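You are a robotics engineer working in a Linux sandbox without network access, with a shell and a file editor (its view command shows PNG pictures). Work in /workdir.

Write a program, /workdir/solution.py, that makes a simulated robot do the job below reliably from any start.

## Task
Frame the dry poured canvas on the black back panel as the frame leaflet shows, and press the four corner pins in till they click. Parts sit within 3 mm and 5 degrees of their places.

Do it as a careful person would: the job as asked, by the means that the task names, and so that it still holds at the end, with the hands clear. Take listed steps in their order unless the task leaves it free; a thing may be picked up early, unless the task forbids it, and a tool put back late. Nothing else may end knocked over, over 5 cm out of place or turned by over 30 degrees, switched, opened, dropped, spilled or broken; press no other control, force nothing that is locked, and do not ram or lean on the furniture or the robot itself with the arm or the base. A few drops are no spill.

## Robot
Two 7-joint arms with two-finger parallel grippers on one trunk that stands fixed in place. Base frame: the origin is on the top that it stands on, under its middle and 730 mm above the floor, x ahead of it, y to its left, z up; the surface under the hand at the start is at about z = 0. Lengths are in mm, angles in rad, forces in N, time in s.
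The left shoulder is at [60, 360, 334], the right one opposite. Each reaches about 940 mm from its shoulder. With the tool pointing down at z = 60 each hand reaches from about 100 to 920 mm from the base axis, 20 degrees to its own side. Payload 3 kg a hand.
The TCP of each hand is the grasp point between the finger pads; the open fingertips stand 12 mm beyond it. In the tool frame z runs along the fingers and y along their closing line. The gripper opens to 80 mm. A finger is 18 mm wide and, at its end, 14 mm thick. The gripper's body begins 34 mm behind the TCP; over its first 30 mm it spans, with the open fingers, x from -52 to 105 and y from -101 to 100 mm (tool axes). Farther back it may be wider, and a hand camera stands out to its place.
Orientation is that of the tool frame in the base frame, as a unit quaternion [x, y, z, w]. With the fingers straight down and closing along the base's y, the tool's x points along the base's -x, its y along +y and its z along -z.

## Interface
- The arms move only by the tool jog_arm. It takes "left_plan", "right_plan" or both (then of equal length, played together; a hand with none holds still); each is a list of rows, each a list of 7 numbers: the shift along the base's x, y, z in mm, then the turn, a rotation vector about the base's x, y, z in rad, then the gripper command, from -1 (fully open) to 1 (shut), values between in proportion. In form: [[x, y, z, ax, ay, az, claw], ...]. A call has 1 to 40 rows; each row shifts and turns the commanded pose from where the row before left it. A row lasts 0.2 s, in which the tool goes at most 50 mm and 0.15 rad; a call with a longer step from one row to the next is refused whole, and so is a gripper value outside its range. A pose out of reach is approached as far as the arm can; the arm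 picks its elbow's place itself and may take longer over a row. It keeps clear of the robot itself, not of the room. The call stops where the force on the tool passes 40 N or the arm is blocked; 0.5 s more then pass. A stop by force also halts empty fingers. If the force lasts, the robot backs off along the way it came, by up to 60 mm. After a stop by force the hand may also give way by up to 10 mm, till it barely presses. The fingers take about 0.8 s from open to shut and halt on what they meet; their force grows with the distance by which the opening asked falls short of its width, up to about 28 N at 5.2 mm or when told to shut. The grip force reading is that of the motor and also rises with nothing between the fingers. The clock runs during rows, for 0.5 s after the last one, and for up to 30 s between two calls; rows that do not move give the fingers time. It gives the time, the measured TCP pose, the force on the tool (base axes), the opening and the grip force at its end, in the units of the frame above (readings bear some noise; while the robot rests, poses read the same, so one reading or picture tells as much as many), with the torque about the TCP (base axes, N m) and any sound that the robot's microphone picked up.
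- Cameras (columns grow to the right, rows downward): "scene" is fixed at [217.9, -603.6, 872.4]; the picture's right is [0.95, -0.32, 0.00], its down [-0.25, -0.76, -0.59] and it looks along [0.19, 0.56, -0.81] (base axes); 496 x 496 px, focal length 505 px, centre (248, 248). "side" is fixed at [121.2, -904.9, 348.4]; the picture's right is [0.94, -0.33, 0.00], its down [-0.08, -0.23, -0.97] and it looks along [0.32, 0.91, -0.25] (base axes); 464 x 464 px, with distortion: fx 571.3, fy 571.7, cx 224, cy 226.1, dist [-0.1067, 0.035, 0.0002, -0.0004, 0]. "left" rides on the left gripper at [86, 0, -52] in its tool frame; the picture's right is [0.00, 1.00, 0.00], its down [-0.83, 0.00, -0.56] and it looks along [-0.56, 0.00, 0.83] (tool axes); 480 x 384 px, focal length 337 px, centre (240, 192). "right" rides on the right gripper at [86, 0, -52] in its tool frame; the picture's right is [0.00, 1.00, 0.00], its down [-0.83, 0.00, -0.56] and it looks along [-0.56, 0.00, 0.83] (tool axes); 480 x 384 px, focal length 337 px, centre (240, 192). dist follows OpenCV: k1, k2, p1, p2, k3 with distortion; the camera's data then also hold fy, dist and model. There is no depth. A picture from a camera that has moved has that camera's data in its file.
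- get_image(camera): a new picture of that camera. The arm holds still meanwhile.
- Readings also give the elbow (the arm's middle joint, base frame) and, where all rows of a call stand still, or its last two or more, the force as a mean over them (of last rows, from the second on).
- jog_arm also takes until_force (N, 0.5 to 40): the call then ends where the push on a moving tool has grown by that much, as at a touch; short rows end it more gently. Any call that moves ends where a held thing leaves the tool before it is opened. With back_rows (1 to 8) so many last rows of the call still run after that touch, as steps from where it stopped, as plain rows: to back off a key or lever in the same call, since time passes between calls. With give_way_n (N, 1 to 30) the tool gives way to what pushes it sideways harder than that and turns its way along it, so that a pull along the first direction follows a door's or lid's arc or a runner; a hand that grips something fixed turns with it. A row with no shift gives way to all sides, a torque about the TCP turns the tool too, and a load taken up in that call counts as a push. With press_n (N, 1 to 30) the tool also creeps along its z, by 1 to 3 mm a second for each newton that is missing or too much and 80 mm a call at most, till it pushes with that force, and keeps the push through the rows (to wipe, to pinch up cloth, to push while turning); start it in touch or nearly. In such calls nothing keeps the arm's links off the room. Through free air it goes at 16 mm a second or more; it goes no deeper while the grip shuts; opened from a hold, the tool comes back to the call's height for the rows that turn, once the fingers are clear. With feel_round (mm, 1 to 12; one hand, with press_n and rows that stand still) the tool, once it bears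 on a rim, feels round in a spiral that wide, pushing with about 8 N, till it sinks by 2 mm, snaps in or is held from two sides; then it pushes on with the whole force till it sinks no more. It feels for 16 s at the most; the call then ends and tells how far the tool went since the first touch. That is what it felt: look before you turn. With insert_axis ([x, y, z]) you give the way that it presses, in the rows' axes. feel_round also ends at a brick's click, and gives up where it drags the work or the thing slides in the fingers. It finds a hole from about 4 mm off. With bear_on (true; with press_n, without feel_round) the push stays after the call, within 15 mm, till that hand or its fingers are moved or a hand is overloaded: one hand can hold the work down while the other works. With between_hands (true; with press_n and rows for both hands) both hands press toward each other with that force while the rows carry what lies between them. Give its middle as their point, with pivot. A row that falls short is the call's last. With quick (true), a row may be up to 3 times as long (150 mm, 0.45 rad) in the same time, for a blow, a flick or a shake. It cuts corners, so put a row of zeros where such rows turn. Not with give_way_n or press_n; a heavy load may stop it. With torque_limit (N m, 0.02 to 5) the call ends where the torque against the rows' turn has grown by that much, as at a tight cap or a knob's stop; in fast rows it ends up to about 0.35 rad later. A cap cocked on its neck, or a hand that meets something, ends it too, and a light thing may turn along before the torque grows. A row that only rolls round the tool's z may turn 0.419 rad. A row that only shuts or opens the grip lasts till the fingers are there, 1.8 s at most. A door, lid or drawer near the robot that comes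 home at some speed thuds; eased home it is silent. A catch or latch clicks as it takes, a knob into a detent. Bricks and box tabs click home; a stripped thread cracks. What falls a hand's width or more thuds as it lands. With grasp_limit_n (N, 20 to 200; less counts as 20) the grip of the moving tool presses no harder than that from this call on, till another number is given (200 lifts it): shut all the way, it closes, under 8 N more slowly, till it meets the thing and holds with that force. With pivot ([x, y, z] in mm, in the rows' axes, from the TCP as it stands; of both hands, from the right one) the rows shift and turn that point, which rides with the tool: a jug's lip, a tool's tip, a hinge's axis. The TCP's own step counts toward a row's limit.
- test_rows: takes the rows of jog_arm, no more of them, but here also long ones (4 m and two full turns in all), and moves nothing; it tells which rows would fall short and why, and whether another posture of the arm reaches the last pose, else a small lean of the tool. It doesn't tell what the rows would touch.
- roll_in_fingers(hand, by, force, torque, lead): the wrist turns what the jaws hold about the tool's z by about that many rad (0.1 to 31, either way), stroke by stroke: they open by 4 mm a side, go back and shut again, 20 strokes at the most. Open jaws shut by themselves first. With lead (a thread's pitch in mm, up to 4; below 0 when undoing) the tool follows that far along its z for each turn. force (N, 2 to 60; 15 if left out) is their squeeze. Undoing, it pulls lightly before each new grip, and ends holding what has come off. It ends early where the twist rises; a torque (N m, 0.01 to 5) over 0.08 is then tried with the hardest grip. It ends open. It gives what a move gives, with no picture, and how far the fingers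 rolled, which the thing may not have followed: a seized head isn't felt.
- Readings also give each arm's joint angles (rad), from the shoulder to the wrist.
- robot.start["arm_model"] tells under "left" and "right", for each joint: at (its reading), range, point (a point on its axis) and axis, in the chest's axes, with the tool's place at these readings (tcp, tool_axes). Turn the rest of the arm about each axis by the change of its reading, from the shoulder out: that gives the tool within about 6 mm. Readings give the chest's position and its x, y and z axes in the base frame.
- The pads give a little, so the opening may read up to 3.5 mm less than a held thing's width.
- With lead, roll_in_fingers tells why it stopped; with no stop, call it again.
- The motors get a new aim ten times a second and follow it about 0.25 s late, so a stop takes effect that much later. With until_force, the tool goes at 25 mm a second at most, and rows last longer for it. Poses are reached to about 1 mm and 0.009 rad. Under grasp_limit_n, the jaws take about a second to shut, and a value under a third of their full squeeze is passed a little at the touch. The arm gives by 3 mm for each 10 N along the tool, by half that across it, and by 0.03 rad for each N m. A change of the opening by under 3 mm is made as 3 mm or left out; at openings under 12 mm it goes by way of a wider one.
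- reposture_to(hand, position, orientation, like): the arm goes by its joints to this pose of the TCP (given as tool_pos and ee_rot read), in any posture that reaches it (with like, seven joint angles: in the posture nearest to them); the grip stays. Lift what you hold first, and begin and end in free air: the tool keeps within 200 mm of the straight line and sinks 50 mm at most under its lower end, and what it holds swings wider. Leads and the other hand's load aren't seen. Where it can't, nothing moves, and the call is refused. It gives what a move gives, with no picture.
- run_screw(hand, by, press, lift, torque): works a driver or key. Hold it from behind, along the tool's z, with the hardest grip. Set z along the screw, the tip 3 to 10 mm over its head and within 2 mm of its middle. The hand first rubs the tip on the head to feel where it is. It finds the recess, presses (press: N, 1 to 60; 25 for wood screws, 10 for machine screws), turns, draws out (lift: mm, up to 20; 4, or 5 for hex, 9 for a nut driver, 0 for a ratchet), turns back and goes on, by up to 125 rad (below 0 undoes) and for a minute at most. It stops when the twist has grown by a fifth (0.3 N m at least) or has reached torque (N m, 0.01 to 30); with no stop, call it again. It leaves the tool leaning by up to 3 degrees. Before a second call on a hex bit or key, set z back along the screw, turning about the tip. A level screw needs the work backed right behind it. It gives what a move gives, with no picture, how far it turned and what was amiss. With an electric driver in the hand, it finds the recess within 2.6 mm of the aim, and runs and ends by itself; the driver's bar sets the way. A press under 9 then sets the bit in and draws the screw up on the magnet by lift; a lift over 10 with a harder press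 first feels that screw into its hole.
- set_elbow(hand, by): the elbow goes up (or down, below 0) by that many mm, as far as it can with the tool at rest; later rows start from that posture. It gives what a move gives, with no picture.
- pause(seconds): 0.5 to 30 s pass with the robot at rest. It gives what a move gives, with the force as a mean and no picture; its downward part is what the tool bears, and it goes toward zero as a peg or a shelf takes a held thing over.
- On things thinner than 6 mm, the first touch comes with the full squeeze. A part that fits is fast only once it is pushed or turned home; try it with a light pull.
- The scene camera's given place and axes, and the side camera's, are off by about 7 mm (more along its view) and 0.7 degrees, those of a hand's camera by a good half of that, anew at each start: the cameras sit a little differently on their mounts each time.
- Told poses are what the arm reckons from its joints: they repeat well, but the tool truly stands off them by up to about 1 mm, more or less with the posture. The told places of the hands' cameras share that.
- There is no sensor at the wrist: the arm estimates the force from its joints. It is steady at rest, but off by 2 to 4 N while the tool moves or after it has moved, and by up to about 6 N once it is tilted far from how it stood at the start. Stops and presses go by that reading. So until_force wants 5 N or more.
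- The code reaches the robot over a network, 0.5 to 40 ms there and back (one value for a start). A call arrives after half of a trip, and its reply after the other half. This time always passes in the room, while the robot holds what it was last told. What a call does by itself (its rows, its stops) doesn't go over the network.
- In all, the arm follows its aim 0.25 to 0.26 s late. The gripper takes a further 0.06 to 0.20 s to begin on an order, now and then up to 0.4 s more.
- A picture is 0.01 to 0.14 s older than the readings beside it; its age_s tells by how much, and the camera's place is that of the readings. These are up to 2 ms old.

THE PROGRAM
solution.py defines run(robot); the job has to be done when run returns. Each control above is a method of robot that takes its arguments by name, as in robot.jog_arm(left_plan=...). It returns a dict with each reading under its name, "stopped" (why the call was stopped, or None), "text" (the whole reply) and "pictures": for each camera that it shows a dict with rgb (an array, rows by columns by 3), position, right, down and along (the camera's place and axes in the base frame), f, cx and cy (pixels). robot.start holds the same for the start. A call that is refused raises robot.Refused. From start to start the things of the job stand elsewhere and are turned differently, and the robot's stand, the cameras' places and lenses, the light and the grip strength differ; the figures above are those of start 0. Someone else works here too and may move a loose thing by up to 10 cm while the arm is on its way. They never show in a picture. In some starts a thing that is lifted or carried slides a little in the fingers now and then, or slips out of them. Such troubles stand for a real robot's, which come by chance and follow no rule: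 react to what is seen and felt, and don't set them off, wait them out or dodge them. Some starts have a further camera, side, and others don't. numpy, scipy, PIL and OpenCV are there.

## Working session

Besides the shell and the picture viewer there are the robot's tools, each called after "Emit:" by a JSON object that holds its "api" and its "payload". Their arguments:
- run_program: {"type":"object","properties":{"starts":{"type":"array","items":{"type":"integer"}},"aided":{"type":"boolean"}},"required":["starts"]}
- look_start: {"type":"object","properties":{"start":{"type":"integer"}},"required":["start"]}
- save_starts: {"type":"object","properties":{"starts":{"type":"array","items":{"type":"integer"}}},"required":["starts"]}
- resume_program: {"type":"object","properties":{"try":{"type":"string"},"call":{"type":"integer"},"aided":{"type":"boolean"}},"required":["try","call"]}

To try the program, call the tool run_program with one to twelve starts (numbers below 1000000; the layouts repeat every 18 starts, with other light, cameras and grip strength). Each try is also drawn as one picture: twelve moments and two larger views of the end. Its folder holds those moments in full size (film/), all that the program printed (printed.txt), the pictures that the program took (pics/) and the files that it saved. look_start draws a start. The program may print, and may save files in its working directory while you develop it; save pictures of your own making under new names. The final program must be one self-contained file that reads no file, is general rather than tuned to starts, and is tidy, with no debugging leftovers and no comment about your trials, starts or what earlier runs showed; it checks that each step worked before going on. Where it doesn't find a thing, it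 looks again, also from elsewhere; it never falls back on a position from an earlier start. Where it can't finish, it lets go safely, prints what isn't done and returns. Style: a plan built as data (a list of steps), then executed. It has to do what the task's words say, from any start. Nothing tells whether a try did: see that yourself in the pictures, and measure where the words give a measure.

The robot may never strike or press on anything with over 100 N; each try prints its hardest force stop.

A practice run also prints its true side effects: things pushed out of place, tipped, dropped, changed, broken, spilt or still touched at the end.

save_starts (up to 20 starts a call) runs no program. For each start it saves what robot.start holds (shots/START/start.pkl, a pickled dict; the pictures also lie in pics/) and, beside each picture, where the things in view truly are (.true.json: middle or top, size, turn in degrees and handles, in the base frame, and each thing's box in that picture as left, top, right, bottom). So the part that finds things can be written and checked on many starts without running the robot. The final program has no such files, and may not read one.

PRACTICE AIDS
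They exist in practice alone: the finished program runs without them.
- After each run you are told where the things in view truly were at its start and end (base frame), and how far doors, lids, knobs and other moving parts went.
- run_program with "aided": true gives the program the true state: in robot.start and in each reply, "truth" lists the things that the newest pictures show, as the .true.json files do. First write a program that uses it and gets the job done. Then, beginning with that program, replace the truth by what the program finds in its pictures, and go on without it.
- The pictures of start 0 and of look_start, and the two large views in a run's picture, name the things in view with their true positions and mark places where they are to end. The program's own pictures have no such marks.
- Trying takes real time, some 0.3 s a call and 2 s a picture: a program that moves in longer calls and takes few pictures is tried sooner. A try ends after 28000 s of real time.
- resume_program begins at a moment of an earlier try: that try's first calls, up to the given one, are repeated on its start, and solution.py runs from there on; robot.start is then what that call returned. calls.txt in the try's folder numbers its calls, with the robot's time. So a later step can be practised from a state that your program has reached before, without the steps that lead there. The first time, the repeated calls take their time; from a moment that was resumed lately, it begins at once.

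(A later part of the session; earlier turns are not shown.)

View /workdir/v/a.png

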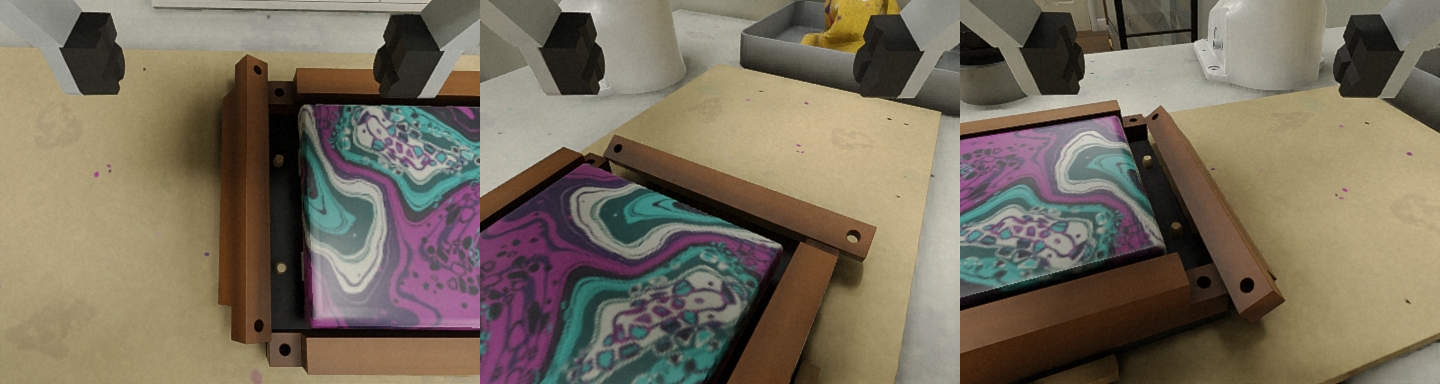

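```bash
cd /workdir && wc -l src/*.py exp/*.py dev.py mk.sh && cat mk.sh && cat src/a_geometry.py src/b_vision.py
```

```text
   115 src/a_geometry.py
   348 src/b_vision.py
   135 src/c_model.py
   181 src/d_find.py
   191 src/e_arm.py
   126 src/f_room.py
   127 src/g_shop.py
   184 src/h_grips.py
   378 src/i_skills.py
   138 src/k_job.py
    21 exp/e1.py
    21 exp/e2.py
    20 exp/e3.py
    12 exp/e4.py
    10 exp/e5.py
     9 exp/e6.py
    42 exp/e7.py
    25 exp/e8.py
     5 exp/e9.py
   163 exp/head.py
    38 exp/rec.py
    19 exp/s1.py
     9 exp/s2.py
    10 exp/s3.py
    59 exp/t1.py
    73 exp/t2.py
    53 dev.py
    12 mk.sh
  2524 total
#!/bin/bash
# mk.sh [exp file] [run dir, call]  -> solution.py ; with run dir and call, embeds the state kept there
cat src/[a-y]_*.py exp/rec.py > solution.py
if [ -n "$2" ]; then python3 - "$2" "$3" >> solution.py <<'P'
import pickle,sys,glob,base64,zlib,os
d=sys.argv[1]; d=d if os.path.isdir(d) else sorted(glob.glob(f'runs/{d}_*'))[-1]
s=pickle.load(open(d+'/states.pkl','rb'))[int(sys.argv[2])]
print('import base64,zlib\nRESUME=pickle.loads(zlib.decompress(base64.b64decode(%r)))'%base64.b64encode(zlib.compress(pickle.dumps(s))))
P
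fi
[ -n "$LAST" ] && echo "LAST=$LAST" >> solution.py
cat "${1:-exp/t2.py}" >> solution.py
import collections
import itertools
import math

import cv2
import numpy as np
from scipy.linalg import block_diag
from scipy.spatial.transform import Rotation

# ---------------------------------------------------------------------------------------------
# Geometry. Poses are 4 x 4 matrices, lengths are in mm and named angles in degrees.
# ---------------------------------------------------------------------------------------------

UP = np.array([0.0, 0.0, 1.0])


def unit(v):
    return v / np.maximum(np.linalg.norm(v, axis=-1, keepdims=True), 1e-9)


def ramp(x, low, high):
    """0 at low and 1 at high."""
    return np.clip((x - low) / (high - low), 0, 1)


def wrapped(degrees):
    return (degrees + 180) % 360 - 180


def pose(rotation=np.eye(3), place=(0, 0, 0)):
    T = np.eye(4)
    T[:3, :3], T[:3, 3] = rotation, place
    return T


def shift(x=0.0, y=0.0, z=0.0):
    return pose(place=(x, y, z))


def turn(axis, degrees):
    c, s = math.cos(math.radians(degrees)), math.sin(math.radians(degrees))
    i, j = {"x": (1, 2), "y": (2, 0), "z": (0, 1)}[axis]
    T = np.eye(4)
    T[i, i], T[i, j], T[j, i], T[j, j] = c, -s, s, c
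    return T


def twist(v):
    """The pose of a shift v[:3] and a rotation vector v[3:]."""
    return pose(cv2.Rodrigues(np.array(v[3:], float))[0], v[:3])


def untwist(T):
    return np.r_[T[:3, 3], Rotation.from_matrix(T[:3, :3]).as_rotvec()]


def inverse(T):
    return pose(T[:3, :3].T, -T[:3, :3].T @ T[:3, 3])


def apply(T, points):
    return np.asarray(points, float) @ T[:3, :3].T + T[:3, 3]


def step_between(A, B):
    """The shift and the rotation vector, in base axes, that lead from pose A to pose B."""
    return np.r_[B[:3, 3] - A[:3, 3], Rotation.from_matrix(B[:3, :3] @ A[:3, :3].T).as_rotvec()]


def stepped(A, step):
    return pose(twist(step)[:3, :3] @ A[:3, :3], A[:3, 3] + step[:3])


def heading(v):
    return math.degrees(math.atan2(v[1], v[0]))


def angle_between(a, b):
    return math.degrees(math.acos(np.clip(unit(a) @ unit(b), -1, 1)))


def box(x, y, z, T=np.eye(4)):
    """A box, given by its ranges in the frame T, as (pose of its middle, half sizes)."""
    ranges = np.array([x, y, z], float)
    return T @ shift(*ranges.mean(1)), abs(ranges[:, 1] - ranges[:, 0]) / 2


def beam(start, end, half):
    """A box of square section round the line between two points."""
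    along = unit(end - start)
    across = unit(np.cross(along, UP) + 1e-6)
    return (pose(np.c_[across, np.cross(along, across), along], (start + end) / 2),
            half + math.dist(start, end) / 2 * UP)


def placed(T, boxes):
    return [(T @ B, half) for B, half in boxes]


def inside(points, boxes, margin=0.0):
    return np.any([(abs(apply(inverse(B), points)) < half + margin).all(-1) for B, half in boxes], 0)


def hidden(eye, points, boxes, margin=0.0):
    """Which points lie behind or in one of the boxes, as seen from the eye."""
    if not len(boxes) or not len(points):
        return np.zeros(len(points), bool)
    B = np.array([b for b, _ in boxes])
    half = np.array([h for _, h in boxes])[:, None] + margin
    start = (eye - B[:, None, :3, 3]) @ B[:, :3, :3]
    ray = (points - eye) @ B[:, :3, :3]
    ray[abs(ray) < 1e-9] = 1e-9
    a, b = (-half - start) / ray, (half - start) / ray
    enter, leave = np.minimum(a, b).max(2), np.maximum(a, b).min(2)
    return ((enter < leave) & (enter < 1) & (leave > 0)).any(0)


# ---------------------------------------------------------------------------------------------
# Shapes, pictures, and the fit of a shape's outline to pictures.
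# ---------------------------------------------------------------------------------------------

class Shape:
    """A rigid thing: the boxes it fills, its straight edges and its round pieces along z."""

    def __init__(self, name, boxes, colour=None, long_axis=0, rounding=0.3):
        self.name, self.boxes, self.colour = name, boxes, colour
        self.long_axis, self.rounding = long_axis, rounding
        self.edges, self.lathes, self.rings = np.zeros((0, 4, 3)), [], []
        corners = np.array([apply(B, s * half) for B, half in boxes for s in (-1, 1)])
        self.size = np.ptp(corners, axis=0)
        self.core = np.concatenate([apply(B, lattice(np.maximum(half - 3, 0), max(half) / 5))
                                    for B, half in boxes])
        self.skin = skin(boxes, max(8, max(self.size) / 25))

    def add_edge(self, start, way, normal_a, normal_b, spacing):
        length = np.linalg.norm(way)
        if length > 5:
            shares = np.linspace(1.5, length - 1.5, max(2, int(length / spacing))) / length
            rows = [(start + s * way, way / length, normal_a, normal_b) for s in shares]
            self.edges = np.concatenate([self.edges, rows])

    def add_prism(self, outline, half_width, y=0.0, spacing=4.0):
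        """Adds an anticlockwise (x, z) outline that is drawn out along y."""
        corners = np.array([(x, y, z) for x, z in outline], float)
        ways = np.roll(corners, -1, 0) - corners
        normals = unit(ways[:, [2, 1, 0]] * [1, 0, -1])
        side = np.array([0, 1.0, 0])
        for k, corner in enumerate(corners):
            for s in (-side, side):
                self.add_edge(corner + half_width * s, ways[k], normals[k], s, spacing)
            if ways[k] @ normals[k - 1] < 0:
                self.add_edge(corner - half_width * side, 2 * half_width * side, normals[k - 1],
                              normals[k], spacing if half_width > 20 else spacing / 2)
        return self

    def add_blocks(self, boxes, spacing=4.0):
        for B, (a, b, c) in boxes:
            x, y, z = B[:3, 3]
            self.add_prism([(x - a, z - c), (x + a, z - c), (x + a, z + c), (x - a, z + c)], b, y, spacing)
        return self

    def outline(self, eye):
        """Points on the edges that face the eye, and the edges' directions, in the own frame."""
        at, way, normal_a, normal_b = self.edges.transpose(1, 0, 2)
        sight = unit(eye - at)
        seen = np.maximum((sight * normal_a).sum(1), (sight * normal_b).sum(1)) > 0.03
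        pieces = [(at[seen], way[seen])]
        pieces += [piece for lathe in self.lathes for piece in lathe_outline(eye, *lathe)]
        for centre, radius, facing in self.rings:
            if unit(eye - centre)[2] * facing > 0.4:
                out, along = circle(12)
                pieces.append((centre + radius * out, along))
        at, way = (np.concatenate(column) for column in zip(*pieces))
        seen = ~hidden(eye, at, self.boxes, -self.rounding)
        return at[seen], way[seen]


def lattice(half, spacing):
    """Points that fill a box about the origin."""
    lines = [np.linspace(-h, h, math.ceil(2 * h / spacing) + 1) for h in half]
    return np.stack(np.meshgrid(*lines), -1).reshape(-1, len(half))


def skin(boxes, spacing):
    """Points on the faces of the boxes."""
    clouds = []
    for B, half in boxes:
        points = lattice(half, spacing)
        clouds.append(apply(B, points[(abs(points) > half - 1e-6).any(1)]))
    return np.concatenate(clouds)


def circle(count):
    a = np.arange(count) * 2 * np.pi / count
    return np.c_[np.cos(a), np.sin(a), 0 * a], np.c_[-np.sin(a), np.cos(a), 0 * a]


def lathe_outline(eye, foot, profile, spacing=1.5):
    """The outline of a round piece, given from below as (radius, height) pairs."""
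    eye = eye - foot
    away, bearing = math.hypot(eye[0], eye[1]), math.atan2(eye[1], eye[0])
    profile = np.array(profile, float)
    ways = np.diff(profile, axis=0)
    normals = unit(ways[:, ::-1] * [1, -1])
    for (r, z), way, normal in zip(profile, ways, normals):
        length = np.linalg.norm(way)
        if normal[0] > 0.5 and length > 1.5:
            cosine = (normal[0] * r + normal[1] * (z - eye[2])) / (normal[0] * max(away, 1e-6))
            if abs(cosine) < 0.98:
                count = max(2, int(length / spacing))
                radius, height = (np.outer((np.arange(count) + 0.5) / count, way) + (r, z)).T
                for a in (bearing - math.acos(cosine), bearing + math.acos(cosine)):
                    out = np.array([math.cos(a), math.sin(a), 0])
                    yield (foot + np.outer(radius, out) + np.outer(height, UP),
                           np.tile((way[0] * out + way[1] * UP) / length, (count, 1)))
    for k in range(1, len(ways)):
        r, z = profile[k]
        if ways[k] @ normals[k - 1] < 0:
            out, along = circle(max(12, int(2 * np.pi * r / spacing)))
            sight = unit(eye - r * out - z * UP)
            before, after = ((sight * (n[0] * out + n[1] * UP)).sum(1) for n in normals[k - 1:k + 1])
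            rim = before * after < 0
            yield foot + r * out[rim] + z * UP, along[rim]


def tints(rgb):
    """The logarithms of red and of blue over green."""
    return np.log((rgb[..., [0, 2]] + 3) / (rgb[..., 1:2] + 3))


# Each colour is told by its tints, taken against those of the wooden board, and its lightness.

def white(red, blue, light):
    return ramp(np.hypot(red + 0.09, (blue - 0.2) / 2), 0.09, 0.05) * ramp(light, 0.3, 0.5)


def brown(red, blue, light):
    return ramp(red + 0.45 * blue, 0.03, 0.08) * ramp(blue, 0.25, 0.15) * ramp(light, 0.05, 0.12)


def brass(red, blue, light):
    return ramp(red + 0.45 * blue, -0.025, -0.08) * ramp(red, -0.06, -0.01) * ramp(light, 0.05, 0.12)


def painted(red, blue, light):
    return np.maximum(ramp(blue, 0.3, 0.45), ramp(red, -0.18, -0.28)) * ramp(light, 0.1, 0.2)


def black(red, blue, light):
    return ramp(light, 0.75, 0.55)


class View:
    """A picture with the pose of its camera (x right, y down, z along the view)."""

    def __init__(self, picture, lens, blinds):
        self.rgb = np.asarray(picture["rgb"])[..., :3].astype(np.float32)
        self.smooth = cv2.GaussianBlur(self.rgb, (0, 0), 0.7)
        axes = np.array([picture["right"], picture["down"], picture["along"]], float).T
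        self.told = pose(Rotation.from_matrix(axes).as_matrix(), picture["position"])
        self.f, self.centre = picture["f"], np.array([picture["cx"], picture["cy"]]) - 0.5
        self.size = np.array(self.rgb.shape[1::-1])
        self.lens, self.blinds, self.layers = lens, list(blinds), {}

    @property
    def camera(self):
        return self.told @ self.lens.error

    @property
    def eye(self):
        return self.camera[:3, 3]

    def mask(self, colour):
        """How surely each pixel has that colour."""
        if colour not in self.layers:
            red, blue = np.moveaxis(tints(self.smooth) - self.lens.board_tints, -1, 0)
            grey = self.smooth.mean(2)
            self.layers[colour] = colour(red, blue, grey / np.percentile(grey, 70)).astype(np.float32)
        return self.layers[colour]

    def slopes(self, colour):
        """The picture's gradients. Brass shines, so its edges are taken from its yellowness."""
        key = "yellowness" if colour is brass else "rgb"
        if key not in self.layers:
            image = self.smooth
            if colour is brass:
                yellowness = np.clip(1 - (image[..., 2] + 4) / (image[..., 0] + 4), 0, 0.8)
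                image = np.dstack([200 * yellowness, 0.3 * image.mean(2), 20 * self.mask(brass)])
            self.layers[key] = [cv2.Scharr(image, -1, dx, 1 - dx, scale=1 / 32) for dx in (1, 0)]
        return self.layers[key]

    def project(self, points):
        local = apply(inverse(self.camera), points)
        return self.f * local[..., :2] / np.maximum(local[..., 2:], 1) + self.centre

    def shows(self, points, boxes=()):
        pixels = self.project(points)
        seen = ((pixels >= 3) & (pixels <= self.size - 4)).all(1)
        seen[seen] = ~hidden(self.eye, points[seen], self.blinds + list(boxes))
        return seen

    def drawn(self, shape, T, boxes=()):
        """The visible outline of a shape at pose T: points, their pixels and normals in the
        picture, and which of them lie on lengthwise edges."""
        at, way = shape.outline(apply(inverse(T), self.eye))
        at = apply(T, at)
        seen = self.shows(at, boxes)
        at, way = at[seen], way[seen]
        pixels = self.project(at)
        normals = unit(self.project(at + 0.1 * way @ T[:3, :3].T) - pixels)[:, ::-1] * [1, -1]
        return at, pixels, normals, abs(way[:, shape.long_axis]) > 0.99

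    def nearest_edges(self, pixels, normals, reach, colour):
        """How far along each normal the best edge lies, in pixels, and how strong it is."""
        steps = np.arange(-math.ceil(2 * reach) - 1, math.ceil(2 * reach) + 2) / 2
        alongs = normals[:, ::-1] * [1, -1]
        grid = (pixels[:, None, None] + steps[:, None, None] * normals[:, None, None]
                + np.array([-1.2, 0, 1.2])[:, None] * alongs[:, None, None]).reshape(len(pixels), -1, 2)
        gx, gy = (sampled(g, grid).reshape(len(pixels), -1, 3, 3).mean(2) for g in self.slopes(colour))
        nx, ny = normals.T[:, :, None, None]
        strength = np.linalg.norm(gx * nx + gy * ny, axis=2)
        skew = np.linalg.norm(gy * nx - gx * ny, axis=2)[:, 1:-1]
        low, mid, high = strength[:, :-2], strength[:, 1:-1], strength[:, 2:]
        clean = np.where((mid >= low) & (mid > high), np.maximum(mid - skew, 0), 0)
        best = (np.sqrt(clean) * np.exp(-0.5 * (steps[1:-1] / reach) ** 2)).argmax(1)
        low, mid, high, clean = (a[np.arange(len(pixels)), best] for a in (low, mid, high, clean))
        fine = (low - high) / np.minimum(low - 2 * mid + high, -1e-6) / 4
        return steps[1:-1][best] + np.clip(fine, -0.25, 0.25), clean

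    def edge_equations(self, shape, T, reach, boxes=(), drift=(0, 0)):
        """Outline points, their pixels per mm of shift, their misfits with weights, their normals
        and which of them lie on lengthwise edges, with the outline moved by drift pixels."""
        at, pixels, normals, lengthwise = self.drawn(shape, T, boxes)
        if not len(at):
            return at, at, np.zeros(0), np.zeros(0), normals, lengthwise
        misfit, strength = self.nearest_edges(pixels + drift, normals, reach, shape.colour)
        local = apply(inverse(self.camera), at)
        depth = local[:, 2:]
        slope = np.c_[normals, -(normals * local[:, :2]).sum(1, keepdims=True) / depth] * self.f / depth
        weight = ramp(strength, 1, 7) / (1 + (misfit / (0.3 * reach)) ** 2)
        return at, slope @ self.camera[:3, :3].T, misfit, weight, normals, lengthwise


def sampled(image, pixels):
    """An image's values at a grid of pixels."""
    return cv2.remap(image, pixels.astype(np.float32), None, cv2.INTER_LINEAR,
                     borderMode=cv2.BORDER_REPLICATE)


def motion_rows(at, slope, T):
    """Pixels per unit of a twist in the frame T."""
    local = slope @ T[:3, :3]
    return np.c_[local, np.cross(apply(inverse(T), at), local)]


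def stiffness(spread):
    return 1 / (np.array(spread, float) * [1, 1, 1, *[np.pi / 180] * 3] + 1e-6) ** 2


def colour_share(shape, T, views, boxes=()):
    """How much of a shape at pose T has its colour in the views, and how much of it they show."""
    core, values = apply(T, shape.core), []
    shown = np.zeros(len(core), bool)
    for view in views:
        seen = view.shows(core, boxes)
        shown |= seen
        if seen.any():
            values += list(sampled(view.mask(shape.colour), view.project(core[seen])[None])[0])
    return (float(np.mean(values)) if values else 0.0), float(shown.mean())


def footing(shape, T, floor):
    """How far a shape hovers over the floor (below 0: sinks into it), and the point that tells."""
    points = apply(T, shape.skin)
    over_low, over_high = (points[:, 2] - floor.under(points, margin) for margin in (-2, 2))
    k = over_low.argmin() if over_low.min() < 0 else over_high.argmin()
    return min(over_low.min(), max(over_high.min(), 0)), points[k]


def fit(shape, T, views, spread, boxes=(), reaches=(6, 4, 3, 2, 1.5), floor=None, anchors=()):
    """Moves a shape onto the edges in the views, and onto the floor if one is given; anchors are
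    points of it that keep their distance from the eye. Spread is the doubt about T along its own
    axes, in mm and degrees; the views may disagree by a pixel or two. Gives a score from 0 to 1
    for how well the views bear it out, and the pose."""
    first, drifts = T, np.zeros((len(views), 2))
    prior = np.r_[stiffness(spread), np.full(drifts.size, 5.0 if len(views) > 1 else 1e6)]
    for reach in reaches:
        found = [view.edge_equations(shape, T, reach, boxes, drift) for view, drift in zip(views, drifts)]
        at, slope, misfit, weight, normals, lengthwise = zip(*found)
        at, slope, misfit, weight, lengthwise = map(np.concatenate, (at, slope, misfit, weight, lengthwise))
        if len(at) < 12:
            return 0.0, T
        rows = np.c_[motion_rows(at, slope, T), block_diag(*normals)]
        normal = rows.T * weight @ rows + np.diag(prior)
        pull = rows.T @ (weight * misfit) - prior * np.r_[untwist(inverse(first) @ T), drifts.ravel()]
        ties = [(*footing(shape, T, floor), UP, 6)] if floor else []
        for anchor in anchors:
            point, sight = apply(T, anchor), unit(apply(first, anchor) - views[0].eye)
            ties.append((sight @ (point - apply(first, anchor)), point, sight, 150))
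        for gap, point, way, strength in ties:
            (row,) = motion_rows(point[None], way[None], T)
            normal[:6, :6] += strength * np.outer(row, row)
            pull[:6] -= strength * row * gap
        step = np.linalg.solve(normal, pull)
        T, drifts = T @ twist(step[:6]), drifts + step[6:].reshape(-1, 2)
    on_edge = (abs(misfit) < 1) & (weight > 0.08)
    score = math.sqrt(math.prod((on_edge[k].sum() + 1) / (k.sum() + 4) for k in (lengthwise, ~lengthwise)))
    if shape.colour:
        score *= ramp(colour_share(shape, T, views, boxes)[0], 0.1, 0.4 if shape.colour is painted else 0.75)
    if floor:
        score *= ramp(abs(footing(shape, T, floor)[0]), 10, 1.5)
    return float(score), T


def best_fit(guesses, views, spread, boxes=(), reaches=(8, 5, 3), floor=None):
    """Tries (shape, pose) guesses and refines the likeliest. Gives (score, pose, shape)."""
    tried = sorted(((*fit(shape, T, views, spread, boxes, reaches, floor), shape) for shape, T in guesses),
                   key=lambda t: -t[0])
    return max(((*fit(shape, T, views, spread, boxes, floor=floor), shape) for _, T, shape in tried[:3]),
               key=lambda t: t[0])


def rectangles(views, colour, size, z, cell, count, boxes=()):
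    """Looks for level rectangles of one colour at about height z. Gives their poses, best first."""
    eyes = np.array([view.eye for view in views])
    axes = np.array([view.camera[:3, 2] for view in views])
    aims = eyes[:, :2] + axes[:, :2] * (z - eyes[:, 2:]) / np.minimum(axes[:, 2:], -0.5)
    middle = (aims.min(0) + aims.max(0)) / 2
    half = int((np.linalg.norm(aims - middle, axis=1) + 0.85 * (eyes[:, 2] - z)).max() / cell)
    flat = lattice((half, half), 1).reshape(2 * half + 1, -1, 2) * cell + middle
    ground = np.dstack([flat, np.full(flat.shape[:2], z)])
    sums = np.zeros((*flat.shape[:2], 4), np.float32)
    for view in views:
        pixels = view.project(ground)
        coarse = view.shows(ground[::3, ::3].reshape(-1, 3), boxes).reshape(len(ground[::3]), -1)
        seen = np.kron(coarse, np.ones((3, 3), bool))[:len(flat), :len(flat)]
        image = sampled(view.smooth, pixels)
        gx, gy = (cv2.Scharr(image, -1, dx, 1 - dx, scale=1 / 32) for dx in (1, 0))
        energy = (gx * gx + gy * gy).sum(2) + 30
        sums += seen[..., None] * np.dstack([(gy * gy - gx * gx).sum(2) / energy, -2 * (gx * gy).sum(2) / energy,
                                             sampled(view.mask(colour), pixels), np.ones_like(energy)])
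    features = sums[..., :3] / np.maximum(sums[..., 3:], 1)
    length, width = (int(s / cell / 2) for s in size)
    best = np.zeros((*flat.shape[:2], 2), np.float32)
    for yaw in np.arange(0, 90 if length == width else 180, 500 / size[0]):
        spin = cv2.getRotationMatrix2D((half, half), yaw, 1)
        cosine, sine, filled = cv2.split(cv2.warpAffine(features, spin, features.shape[:2]))
        along = cosine * math.cos(math.radians(2 * yaw)) + sine * math.sin(math.radians(2 * yaw))
        sides = cv2.blur(cv2.dilate(np.maximum(along, 0), np.ones((3, 1))), (2 * length + 1, 1))
        ends = cv2.blur(cv2.dilate(np.maximum(-along, 0), np.ones((1, 5))), (1, 2 * width + 1))
        score = (np.sqrt(np.maximum(np.roll(sides, width, 0) * np.roll(sides, -width, 0), 0))
                 * (0.6 + np.roll(ends, length, 1) + np.roll(ends, -length, 1))
                 * cv2.blur(filled, (2 * length + 1, 2 * width - 1)) ** 2)
        score = cv2.warpAffine(score, spin, score.shape, flags=cv2.WARP_INVERSE_MAP)
        better = score > best[..., 0]
        best[better, 0], best[better, 1] = score[better], yaw
    found = []
    while len(found) < count and best[..., 0].max() > 0.03:
        peak = np.unravel_index(best[..., 0].argmax(), flat.shape[:2])
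        found.append(shift(*ground[peak]) @ turn("z", best[peak][1]))
        near = (abs(apply(inverse(found[-1]), ground)[..., :2]) < np.multiply(size, 0.3) + (0, 4)).all(2)
        best[near] = 0
    return found
```

```bash
cd /workdir && cat src/c_model.py src/d_find.py
```

```text
# ---------------------------------------------------------------------------------------------
# The kit, the bench and the gripper. A part's frame lies in its middle. The bench's frame lies
# on the table under the middle of the back panel, with the pin holder towards -y.
# ---------------------------------------------------------------------------------------------

BOARD_TOP, PANEL_TOP, CANVAS_TOP, FRAME_TOP = 12.0, 21.0, 54.0, 55.0
BOTH = (-1, 1)


def make_spacer():
    spacer = Shape("spacer", [box((-74, 74), (-10, 10), (-12.5, 3.5)),
                              box((-49, 49), (-10, 10), (3.5, 12.5))], white)
    half = [(74, -12.5), (74, 3.5), (49, 3.5), (49, 9.5), (46, 12.5)]
    return spacer.add_prism(half + [(-x, z) for x, z in half[::-1]], 9.7)


def make_rail(name, side):
    """A rail whose tongues are its lower half (side -1) or its upper half (side 1)."""
    rail = Shape(name, [box((-100, 100), (-10, 10), (0, 17 * side)),
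                        box((-79.5, 79.5), (-10, 10), (0, -17 * side))], brown)
    half = [(79.5, -17 * side), (79.5, 0), (100, 0), (100, 17 * side)][::side]
    rail.rings = [(np.array([90.0 * s, 0, max(0, 17 * side)]), 3.6, 1) for s in BOTH]
    return rail.add_prism(half + [(-x, z) for x, z in half[::-1]], 10)


TIP, HEAD = -24.5 * UP, 20 * UP


def make_pin():
    pin = Shape("pin", [box((-7.5, 7.5), (-7.5, 7.5), (15.5, 24.5)), box((-3, 3), (-3, 3), (-24.5, 15.5))],
                brass, long_axis=2, rounding=2.3)
    pin.lathes = [(np.zeros(3), [(0, -24.5), (1.5, -24.5), (3, -21.5), (3, 15.5), (7.4, 15.5), (7.4, 23.3),
                                 (6.2, 24.5), (0, 24.5)])]
    pin.core = np.array([(0, 0, z) for z in range(-20, 15, 3)]
                        + [(x, y, 20) for x, y in lattice((3.5, 3.5), 3.5)], float)
    pin.skin = np.concatenate([r * circle(12)[0] + z * UP for r, z in
                               [(7.5, 24), (7.5, 15.5), (1.5, -24.5), *((3, z) for z in range(-21, 15, 4))]])
    return pin


def make_canvas():
    """The canvas, whose rounded edges make it look a little smaller than it is."""
    canvas = Shape("canvas", [box((-75, 75), (-75, 75), (-8.5, 8.5))], painted, rounding=3.2)
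    return canvas.add_blocks([box((-74.7, 74.7), (-74.7, 74.7), (-8, 5.7))])


PEGS = [(a * x, b * y) for x, y in ((40, 30), (90, 40), (40, 90)) for a in BOTH for b in BOTH]
CORNERS = [(90 * a, 90 * b) for a in BOTH for b in BOTH]


def make_slab():
    slab = [box((-100, 100), (-100, 100), (BOARD_TOP, PANEL_TOP))]
    return Shape("back panel", slab).add_blocks(slab)


def make_panel():
    panel = make_slab()
    peg = [(0, 0), (3.8, 0), (3.8, 6), (2.7, 9), (0, 9)]
    panel.lathes = [(np.array([x, y, PANEL_TOP]), peg) for x, y in PEGS]
    panel.rings = [(np.array([x, y, PANEL_TOP]), 3.5, 1) for x, y in CORNERS]
    return panel


LEAN = turn("y", -60)


def make_leaflet():
    """The leaning sheet with its three darkest drawings, in a frame at the middle of its foot."""
    leaflet = Shape("leaflet", [box((6, 308), (-210, 210), (-6, -0.5), LEAN),
                                box((152, 200), (-210, 210), (0, 265))], black, long_axis=1)
    drawings = [[(28, -196.5), (117.5, -196.5), (117.5, -106.5), (28, -106.5)],
                [(189.5, 195), (225, 161.5), (204, 105), (168, 138)],
                [(76.5, -7), (110, -41), (91, -96), (81, -96), (46, -62.5), (67, -7)]]
    drawings = [apply(LEAN, np.c_[corners, np.zeros(len(corners))]) for corners in drawings]
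    for corners in drawings:
        for start, end in zip(corners, np.roll(corners, -1, 0)):
            leaflet.add_edge(start, end - start, LEAN[:3, 2], LEAN[:3, 2], 5)
    leaflet.core = np.concatenate([c + share * (c.mean(0) - c) for c in drawings for share in (0.15, 0.6)])
    return leaflet


SPACER, PIN, CANVAS, LEAFLET = make_spacer(), make_pin(), make_canvas(), make_leaflet()
SLAB, PANEL = make_slab(), make_panel()
LOWER_RAIL, UPPER_RAIL = make_rail("lower rail", -1), make_rail("upper rail", 1)

HOLDER = box((-87.5, 87.5), (-168, -147.6), (BOARD_TOP, 55))
BOARD = Shape("board", [box((-145, 145), (-380, 380), (0, BOARD_TOP)), HOLDER])
BOARD.add_blocks(BOARD.boxes, 8)
STOPS = [box((-40, 40), (100.2, 110.4), (BOARD_TOP, 19), turn("z", a)) for a in (0, 90, 180, 270)]
RESTS = [box((-14, 134), (y - 5, y + 5), (BOARD_TOP, 42)) for y in (-245, -314)]
FIXTURES = BOARD.boxes + PANEL.boxes + STOPS + RESTS
PEG_BOXES = [box((x - 4, x + 4), (y - 4, y + 4), (PANEL_TOP, 30)) for x, y in PEGS]
HOLDER_SOCKETS = [shift(x, -158, 39.5) for x in (-75, -25, 25, 75)]
LAUNDRY = [box((-135, 105), (-620, -405), (0, 45)), box((-132, 182), (398, 642), (0, 51)),
           box((-95, 145), (430, 625), (0, 70)), box((-95, 145), (490, 625), (0, 120))]
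WALLS = [box((-500, 600), (645, 900), (0, 2000)), box((392, 700), (-1000, 900), (0, 2000))]
BEYOND_BOARD = [box((0, 308), (-500, 500), (-6, 0), shift(150) @ LEAN), box((300, 450), (-500, 500), (0, 265))]

# The robot's own stand: the mast in the base frame, and an arm's column from under its shoulder.
MAST = [box((-22, 22), (-22, 22), (0, 900)), box((-110, 76), (-32, 28), (0, 110)), box((-50, 50), (-50, 50), (0, 45))]
COLUMN = [box((-63, 63), (-26, 26), (0, 400), turn("z", a)) for a in range(0, 180, 45)]
COLUMN += [box((-150, 0), (-95, 95), (0, 20)), box((-150, 0), (-68, 68), (0, 130))]

# Where the leaflet puts each kind of part, in the bench's frame.
SEATS = {
    SPACER: [shift(40 * s, 0, 33.5) @ turn("z", 90) for s in BOTH],
    CANVAS: [shift(0, 0, 45.5)],
    LOWER_RAIL: [turn("z", a) @ shift(0, -90, 38) for a in (90, 270)],
    UPPER_RAIL: [turn("z", a) @ shift(0, -90, 38) for a in (0, 180)],
    PIN: [shift(x, y, 39.5) for x, y in CORNERS],
}

DOWN = turn("y", 180)
FINGERTIP, FULL_OPENING = 12.0, 80.0
CAMERA_PLACE, CAMERA_LEAN = np.array([86.0, 0, -52]), 34.2
HAND_BOXES = [box((-23, 23), (-104, 104), (-60, -31)), box((-34, 34), (-104, 104), (-110, -60)),
              box((-56, -31), (-20, 20), (-86, -42)),
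              box((-17, 17), (-17, 17), (-15, 15), shift(89.7, 0, -65.8) @ turn("y", 52)),
              box((25, 85), (-10, 10), (-98, -68)), box((-47, 47), (-47, 47), (-275, -108)),
              box((0, 75), (0, 75), (-150, -105))]


def finger_boxes(inside, outside):
    """The room that the fingers pass through between two openings."""
    return [b for s in BOTH for b in (
        box((-9, 9), (s * inside / 2, s * (outside / 2 + 14)), (-6, FINGERTIP)),
        box((-10.5, 10.5), (s * (inside / 2 + 3), s * (outside / 2 + 20)), (-14, -6)),
        box((-10.5, 10.5), (s * (inside / 2 + 6), s * (outside / 2 + 26)), (-34, -14)))]


def finger_blinds(T, opening):
    """What the fingers hide from their hand's camera."""
    return [box((-12, 12), (s * (opening / 2 - 1), s * (opening / 2 + 28)), (-40, 14), T) for s in BOTH]


# ---------------------------------------------------------------------------------------------
# Finding things in pictures.
# ---------------------------------------------------------------------------------------------

class Lens:
    """How a hand's camera sits off its told pose, and the tints it gives the wooden board."""

    def __init__(self):
        self.error, self.board_tints = np.eye(4), np.zeros(2)


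class Part:
    def __init__(self, shape, T):
        self.shape, self.T, self.seated = shape, T, False

    @property
    def place(self):
        return self.T[:3, 3]

    @property
    def boxes(self):
        return placed(self.T, self.shape.boxes)


LEVEL = (20, 20, 0, 0, 0, 5)
FREE = (8, 8, 8, 12, 12, 12)
SEARCHED = np.array([(-310, 270), (-480, 480)])


def within(point, ranges):
    return ((ranges[:, 0] < point) & (point < ranges[:, 1])).all()


def find_panel(view):
    """The bench's frame, roughly, or None if the picture does not show the back panel."""
    guesses = [(PANEL, shift(*T[:2, 3]) @ turn("z", (heading(T[:3, 0]) + 45) % 90 - 45))
               for T in rectangles([view], black, (200, 200), PANEL_TOP, 3, 3)]
    if guesses:
        score, T, _ = best_fit(guesses, [view], (20, 20, 5, 1, 1, 5))
        if score > 0.45:
            return shift(*T[:2, 3]) @ turn("z", heading(T[:3, 0]))
    return None


def calibrate(views, bench):
    """Finds the panel's pose and the cameras' mounting errors together, from views of the panel.
    Gives the bench's frame and how well the worst view bears it out."""
    lenses = list(dict.fromkeys(view.lens for view in views))
    spreads = [(40, 40, 40, 6, 6, 6)] * len(lenses) + [(1e3, 1e3, 0, 0, 0, 100)]
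    prior = np.diag(np.concatenate([stiffness(spread) for spread in spreads]))
    for reach in (30, 24, 18, 14, 10, 7, 5, 4, 3, 2, 2, 1.5):
        normal, pull = prior * (reach / 2) ** 2, np.zeros(len(prior))
        for view in views:
            at, slope, misfit, weight, *_ = view.edge_equations(
                SLAB if reach > 6 else PANEL, bench, reach, placed(bench, STOPS))
            rows, k = np.zeros((len(at), len(prior))), 6 * lenses.index(view.lens)
            rows[:, k:k + 6], rows[:, -6:] = -motion_rows(at, slope, view.camera), motion_rows(at, slope, bench)
            normal += rows.T * weight @ rows
            pull += rows.T @ (weight * misfit)
        steps = np.linalg.solve(normal, pull).reshape(-1, 6)
        for lens, step in zip(lenses, steps):
            lens.error = lens.error @ twist(step)
        bench = bench @ twist(steps[-1])
    wood = apply(bench, [(x, y, BOARD_TOP) for x in (-135, -120, 120, 135) for y in range(-100, 101, 10)])
    for lens in lenses:
        colours = [sampled(view.smooth, view.project(wood)[None])[0][view.shows(wood)]
                   for view in views if view.lens is lens]
        lens.board_tints = np.median(tints(np.concatenate(colours)), 0)
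    return bench, min(fit(PANEL, bench, [view], (1, 1, 0, 0, 0, 0.3), placed(bench, STOPS), (2, 1.5))[0]
                      for view in views)


def find_leaflet(views, bench):
    """The leaflet's pose beyond the board, or None."""
    guesses = sorted((bench @ shift(x, y) for x in range(145, 260, 6) for y in range(-160, 161, 7)),
                     key=lambda T: -math.prod(colour_share(LEAFLET, T, views)))
    score, T, _ = best_fit([(LEAFLET, T) for T in guesses[:8]], views, LEVEL)
    return T if score > 0.4 else None


def moved_to_height(T, eye, z):
    """The pose at height z that looks like T from the eye."""
    return pose(T[:3, :3], eye + (T[:3, 3] - eye) * (z - eye[2]) / (T[2, 3] - eye[2]))


def lying_bars(shapes, top, eye, floor):
    """The ways in which bars may lie if their upper face looks like the rectangle at top."""
    length = shapes[0].size[0]
    outline = apply(top, np.c_[lattice((length / 2, 10), 10), np.zeros(3 * (math.ceil(length / 10) + 1))])
    low, high = np.percentile(floor.under(outline), [15, 85])
    stances = [(high, np.eye(4))]
    if high - low > 4:
        stances += [(low, np.eye(4))] + [((low + high) / 2 + 2, turn("x", 13 * s)) for s in BOTH]
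    for shape, (foot, lean) in itertools.product(shapes, stances):
        for roll in (0, 90, -90):
            if roll == 0 or (lean[2, 2] == 1 and shape is shapes[0]):
                height = shape.size[2] if roll == 0 else shape.size[1]
                T = moved_to_height(top, eye, foot + height) @ lean @ shift(z=-height / 2) @ turn("x", roll)
                yield from ((shape, T @ shift(x)) for x in ((-18, 0, 18) if shape is LOWER_RAIL or roll else (0,)))


def lying_pins(top, eye, floor):
    """The ways in which a pin may lie if it looks like the rectangle at top."""
    floors = floor.under(apply(top, [(-20, 0, 0), (0, 0, 0), (20, 0, 0)]))
    low, high = floors.min(), min(floors.max(), floors.min() + 12)
    stances = [(low + 5, 83)]
    if high - low > 4:
        stances += [(high + 5, 83), (high, 65), (high + 1, 103), (high + 5, 117)]
    for (z, tilt), yaw in itertools.product(stances, (0, 180)):
        yield PIN, moved_to_height(top, eye, z) @ turn("z", yaw) @ turn("y", tilt)


def overlap(a, b):
    """How much of the one part's core lies within the other part."""
    return inside(apply(a.T, a.shape.core), b.boxes, 2).mean()


def settled(guesses, views, boxes, floor):
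    """The best fit of the guesses, also tried farther along its length, as (score, part)."""
    _, T, shape = best_fit(guesses, views, FREE, boxes, floor=floor)
    along = 0.5 * np.eye(3)[shape.long_axis] * math.sqrt(shape.size[shape.long_axis])
    guesses = [(shape, T @ shift(*k * along)) for k in range(-3, 4)]
    if shape is PIN:
        guesses += [(PIN, T @ turn("y", 180))]
    score, T, _ = best_fit(guesses, views, FREE, boxes, (5, 3), floor)
    return score, Part(shape, upright(shape, T))


def upright(shape, T):
    """The same pose of a pin, spun so that its y axis is level and its x axis points down."""
    if shape is not PIN or abs(T[2, 2]) > 0.999:
        return T
    across = unit(np.cross(UP, T[:3, 2]))
    return pose(np.c_[np.cross(across, T[:3, 2]), across, T[:3, 2]], T[:3, 3])


def sighted(shapes, count, views, bench, boxes, floor, known, level):
    """Up to count things in the views that look like these like-coloured shapes, lie about so far
    above the board and are not among the known parts, as (score, part) pairs, best first."""
    shape = shapes[0]
    if shape is PIN:
        ranked = [[(top, view) for top in rectangles([view], brass, (46, 6), 15 + level, 1, count + 3, boxes)] for view in views]
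        tops = [top for rank in itertools.zip_longest(*ranked) for top in rank if top]
    else:
        z = 58 if shape is CANVAS else 7 + shape.size[2] + level
        tops = [(top, min(views, key=lambda view: np.linalg.norm(view.eye - top[:3, 3])))
                for top in rectangles(views, shape.colour, shape.size[:2], z, 2, 2 * count + 6, boxes)]
    found = []
    if shape is PIN:
        standing = [fit(PIN, bench @ socket, views, (1, 1, 1, 1, 1, 0), boxes) for socket in HOLDER_SOCKETS]
        found = distinct([(score, Part(PIN, T)) for score, T in standing], known)
    for top, view in tops:
        sure = [part for score, part in found if score > 0.68]
        if len(sure) >= count:
            break
        if (not within(apply(inverse(bench), top[:3, 3])[:2], SEARCHED)
                or hidden(view.eye, top[None, :3, 3], [b for part in [*sure, *known] for b in part.boxes], 3)[0]):
            continue
        if shape is PIN:
            guesses = lying_pins(top, view.eye, floor)
        elif shape is CANVAS:
            guesses = [(CANVAS, moved_to_height(top, view.eye, z) @ shift(z=-8.5)) for z in (59, 47, 32)]
        else:
            guesses = lying_bars(shapes, top, view.eye, floor)
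        spine = apply(top, np.outer(np.linspace(-0.4, 0.4, 7), (shape.size[shape.long_axis], 0, 0)))
        near = sorted(views, key=lambda v: np.linalg.norm(v.eye - top[:3, 3]))
        near = [v for v in near if v.shows(spine).sum() > 2][:3]
        if near:
            found = distinct([*found, settled(list(guesses), near, boxes, floor)], known)
    return found[:count]


def distinct(found, known):
    """The best of those (score, part) pairs that claim the same place."""
    kept = []
    for score, part in sorted(found, key=lambda f: -f[0]):
        if score > 0.3 and not any(overlap(part, other) > 0.25 for other in [*known, *(p for _, p in kept)]):
            kept.append((score, part))
    return kept
```

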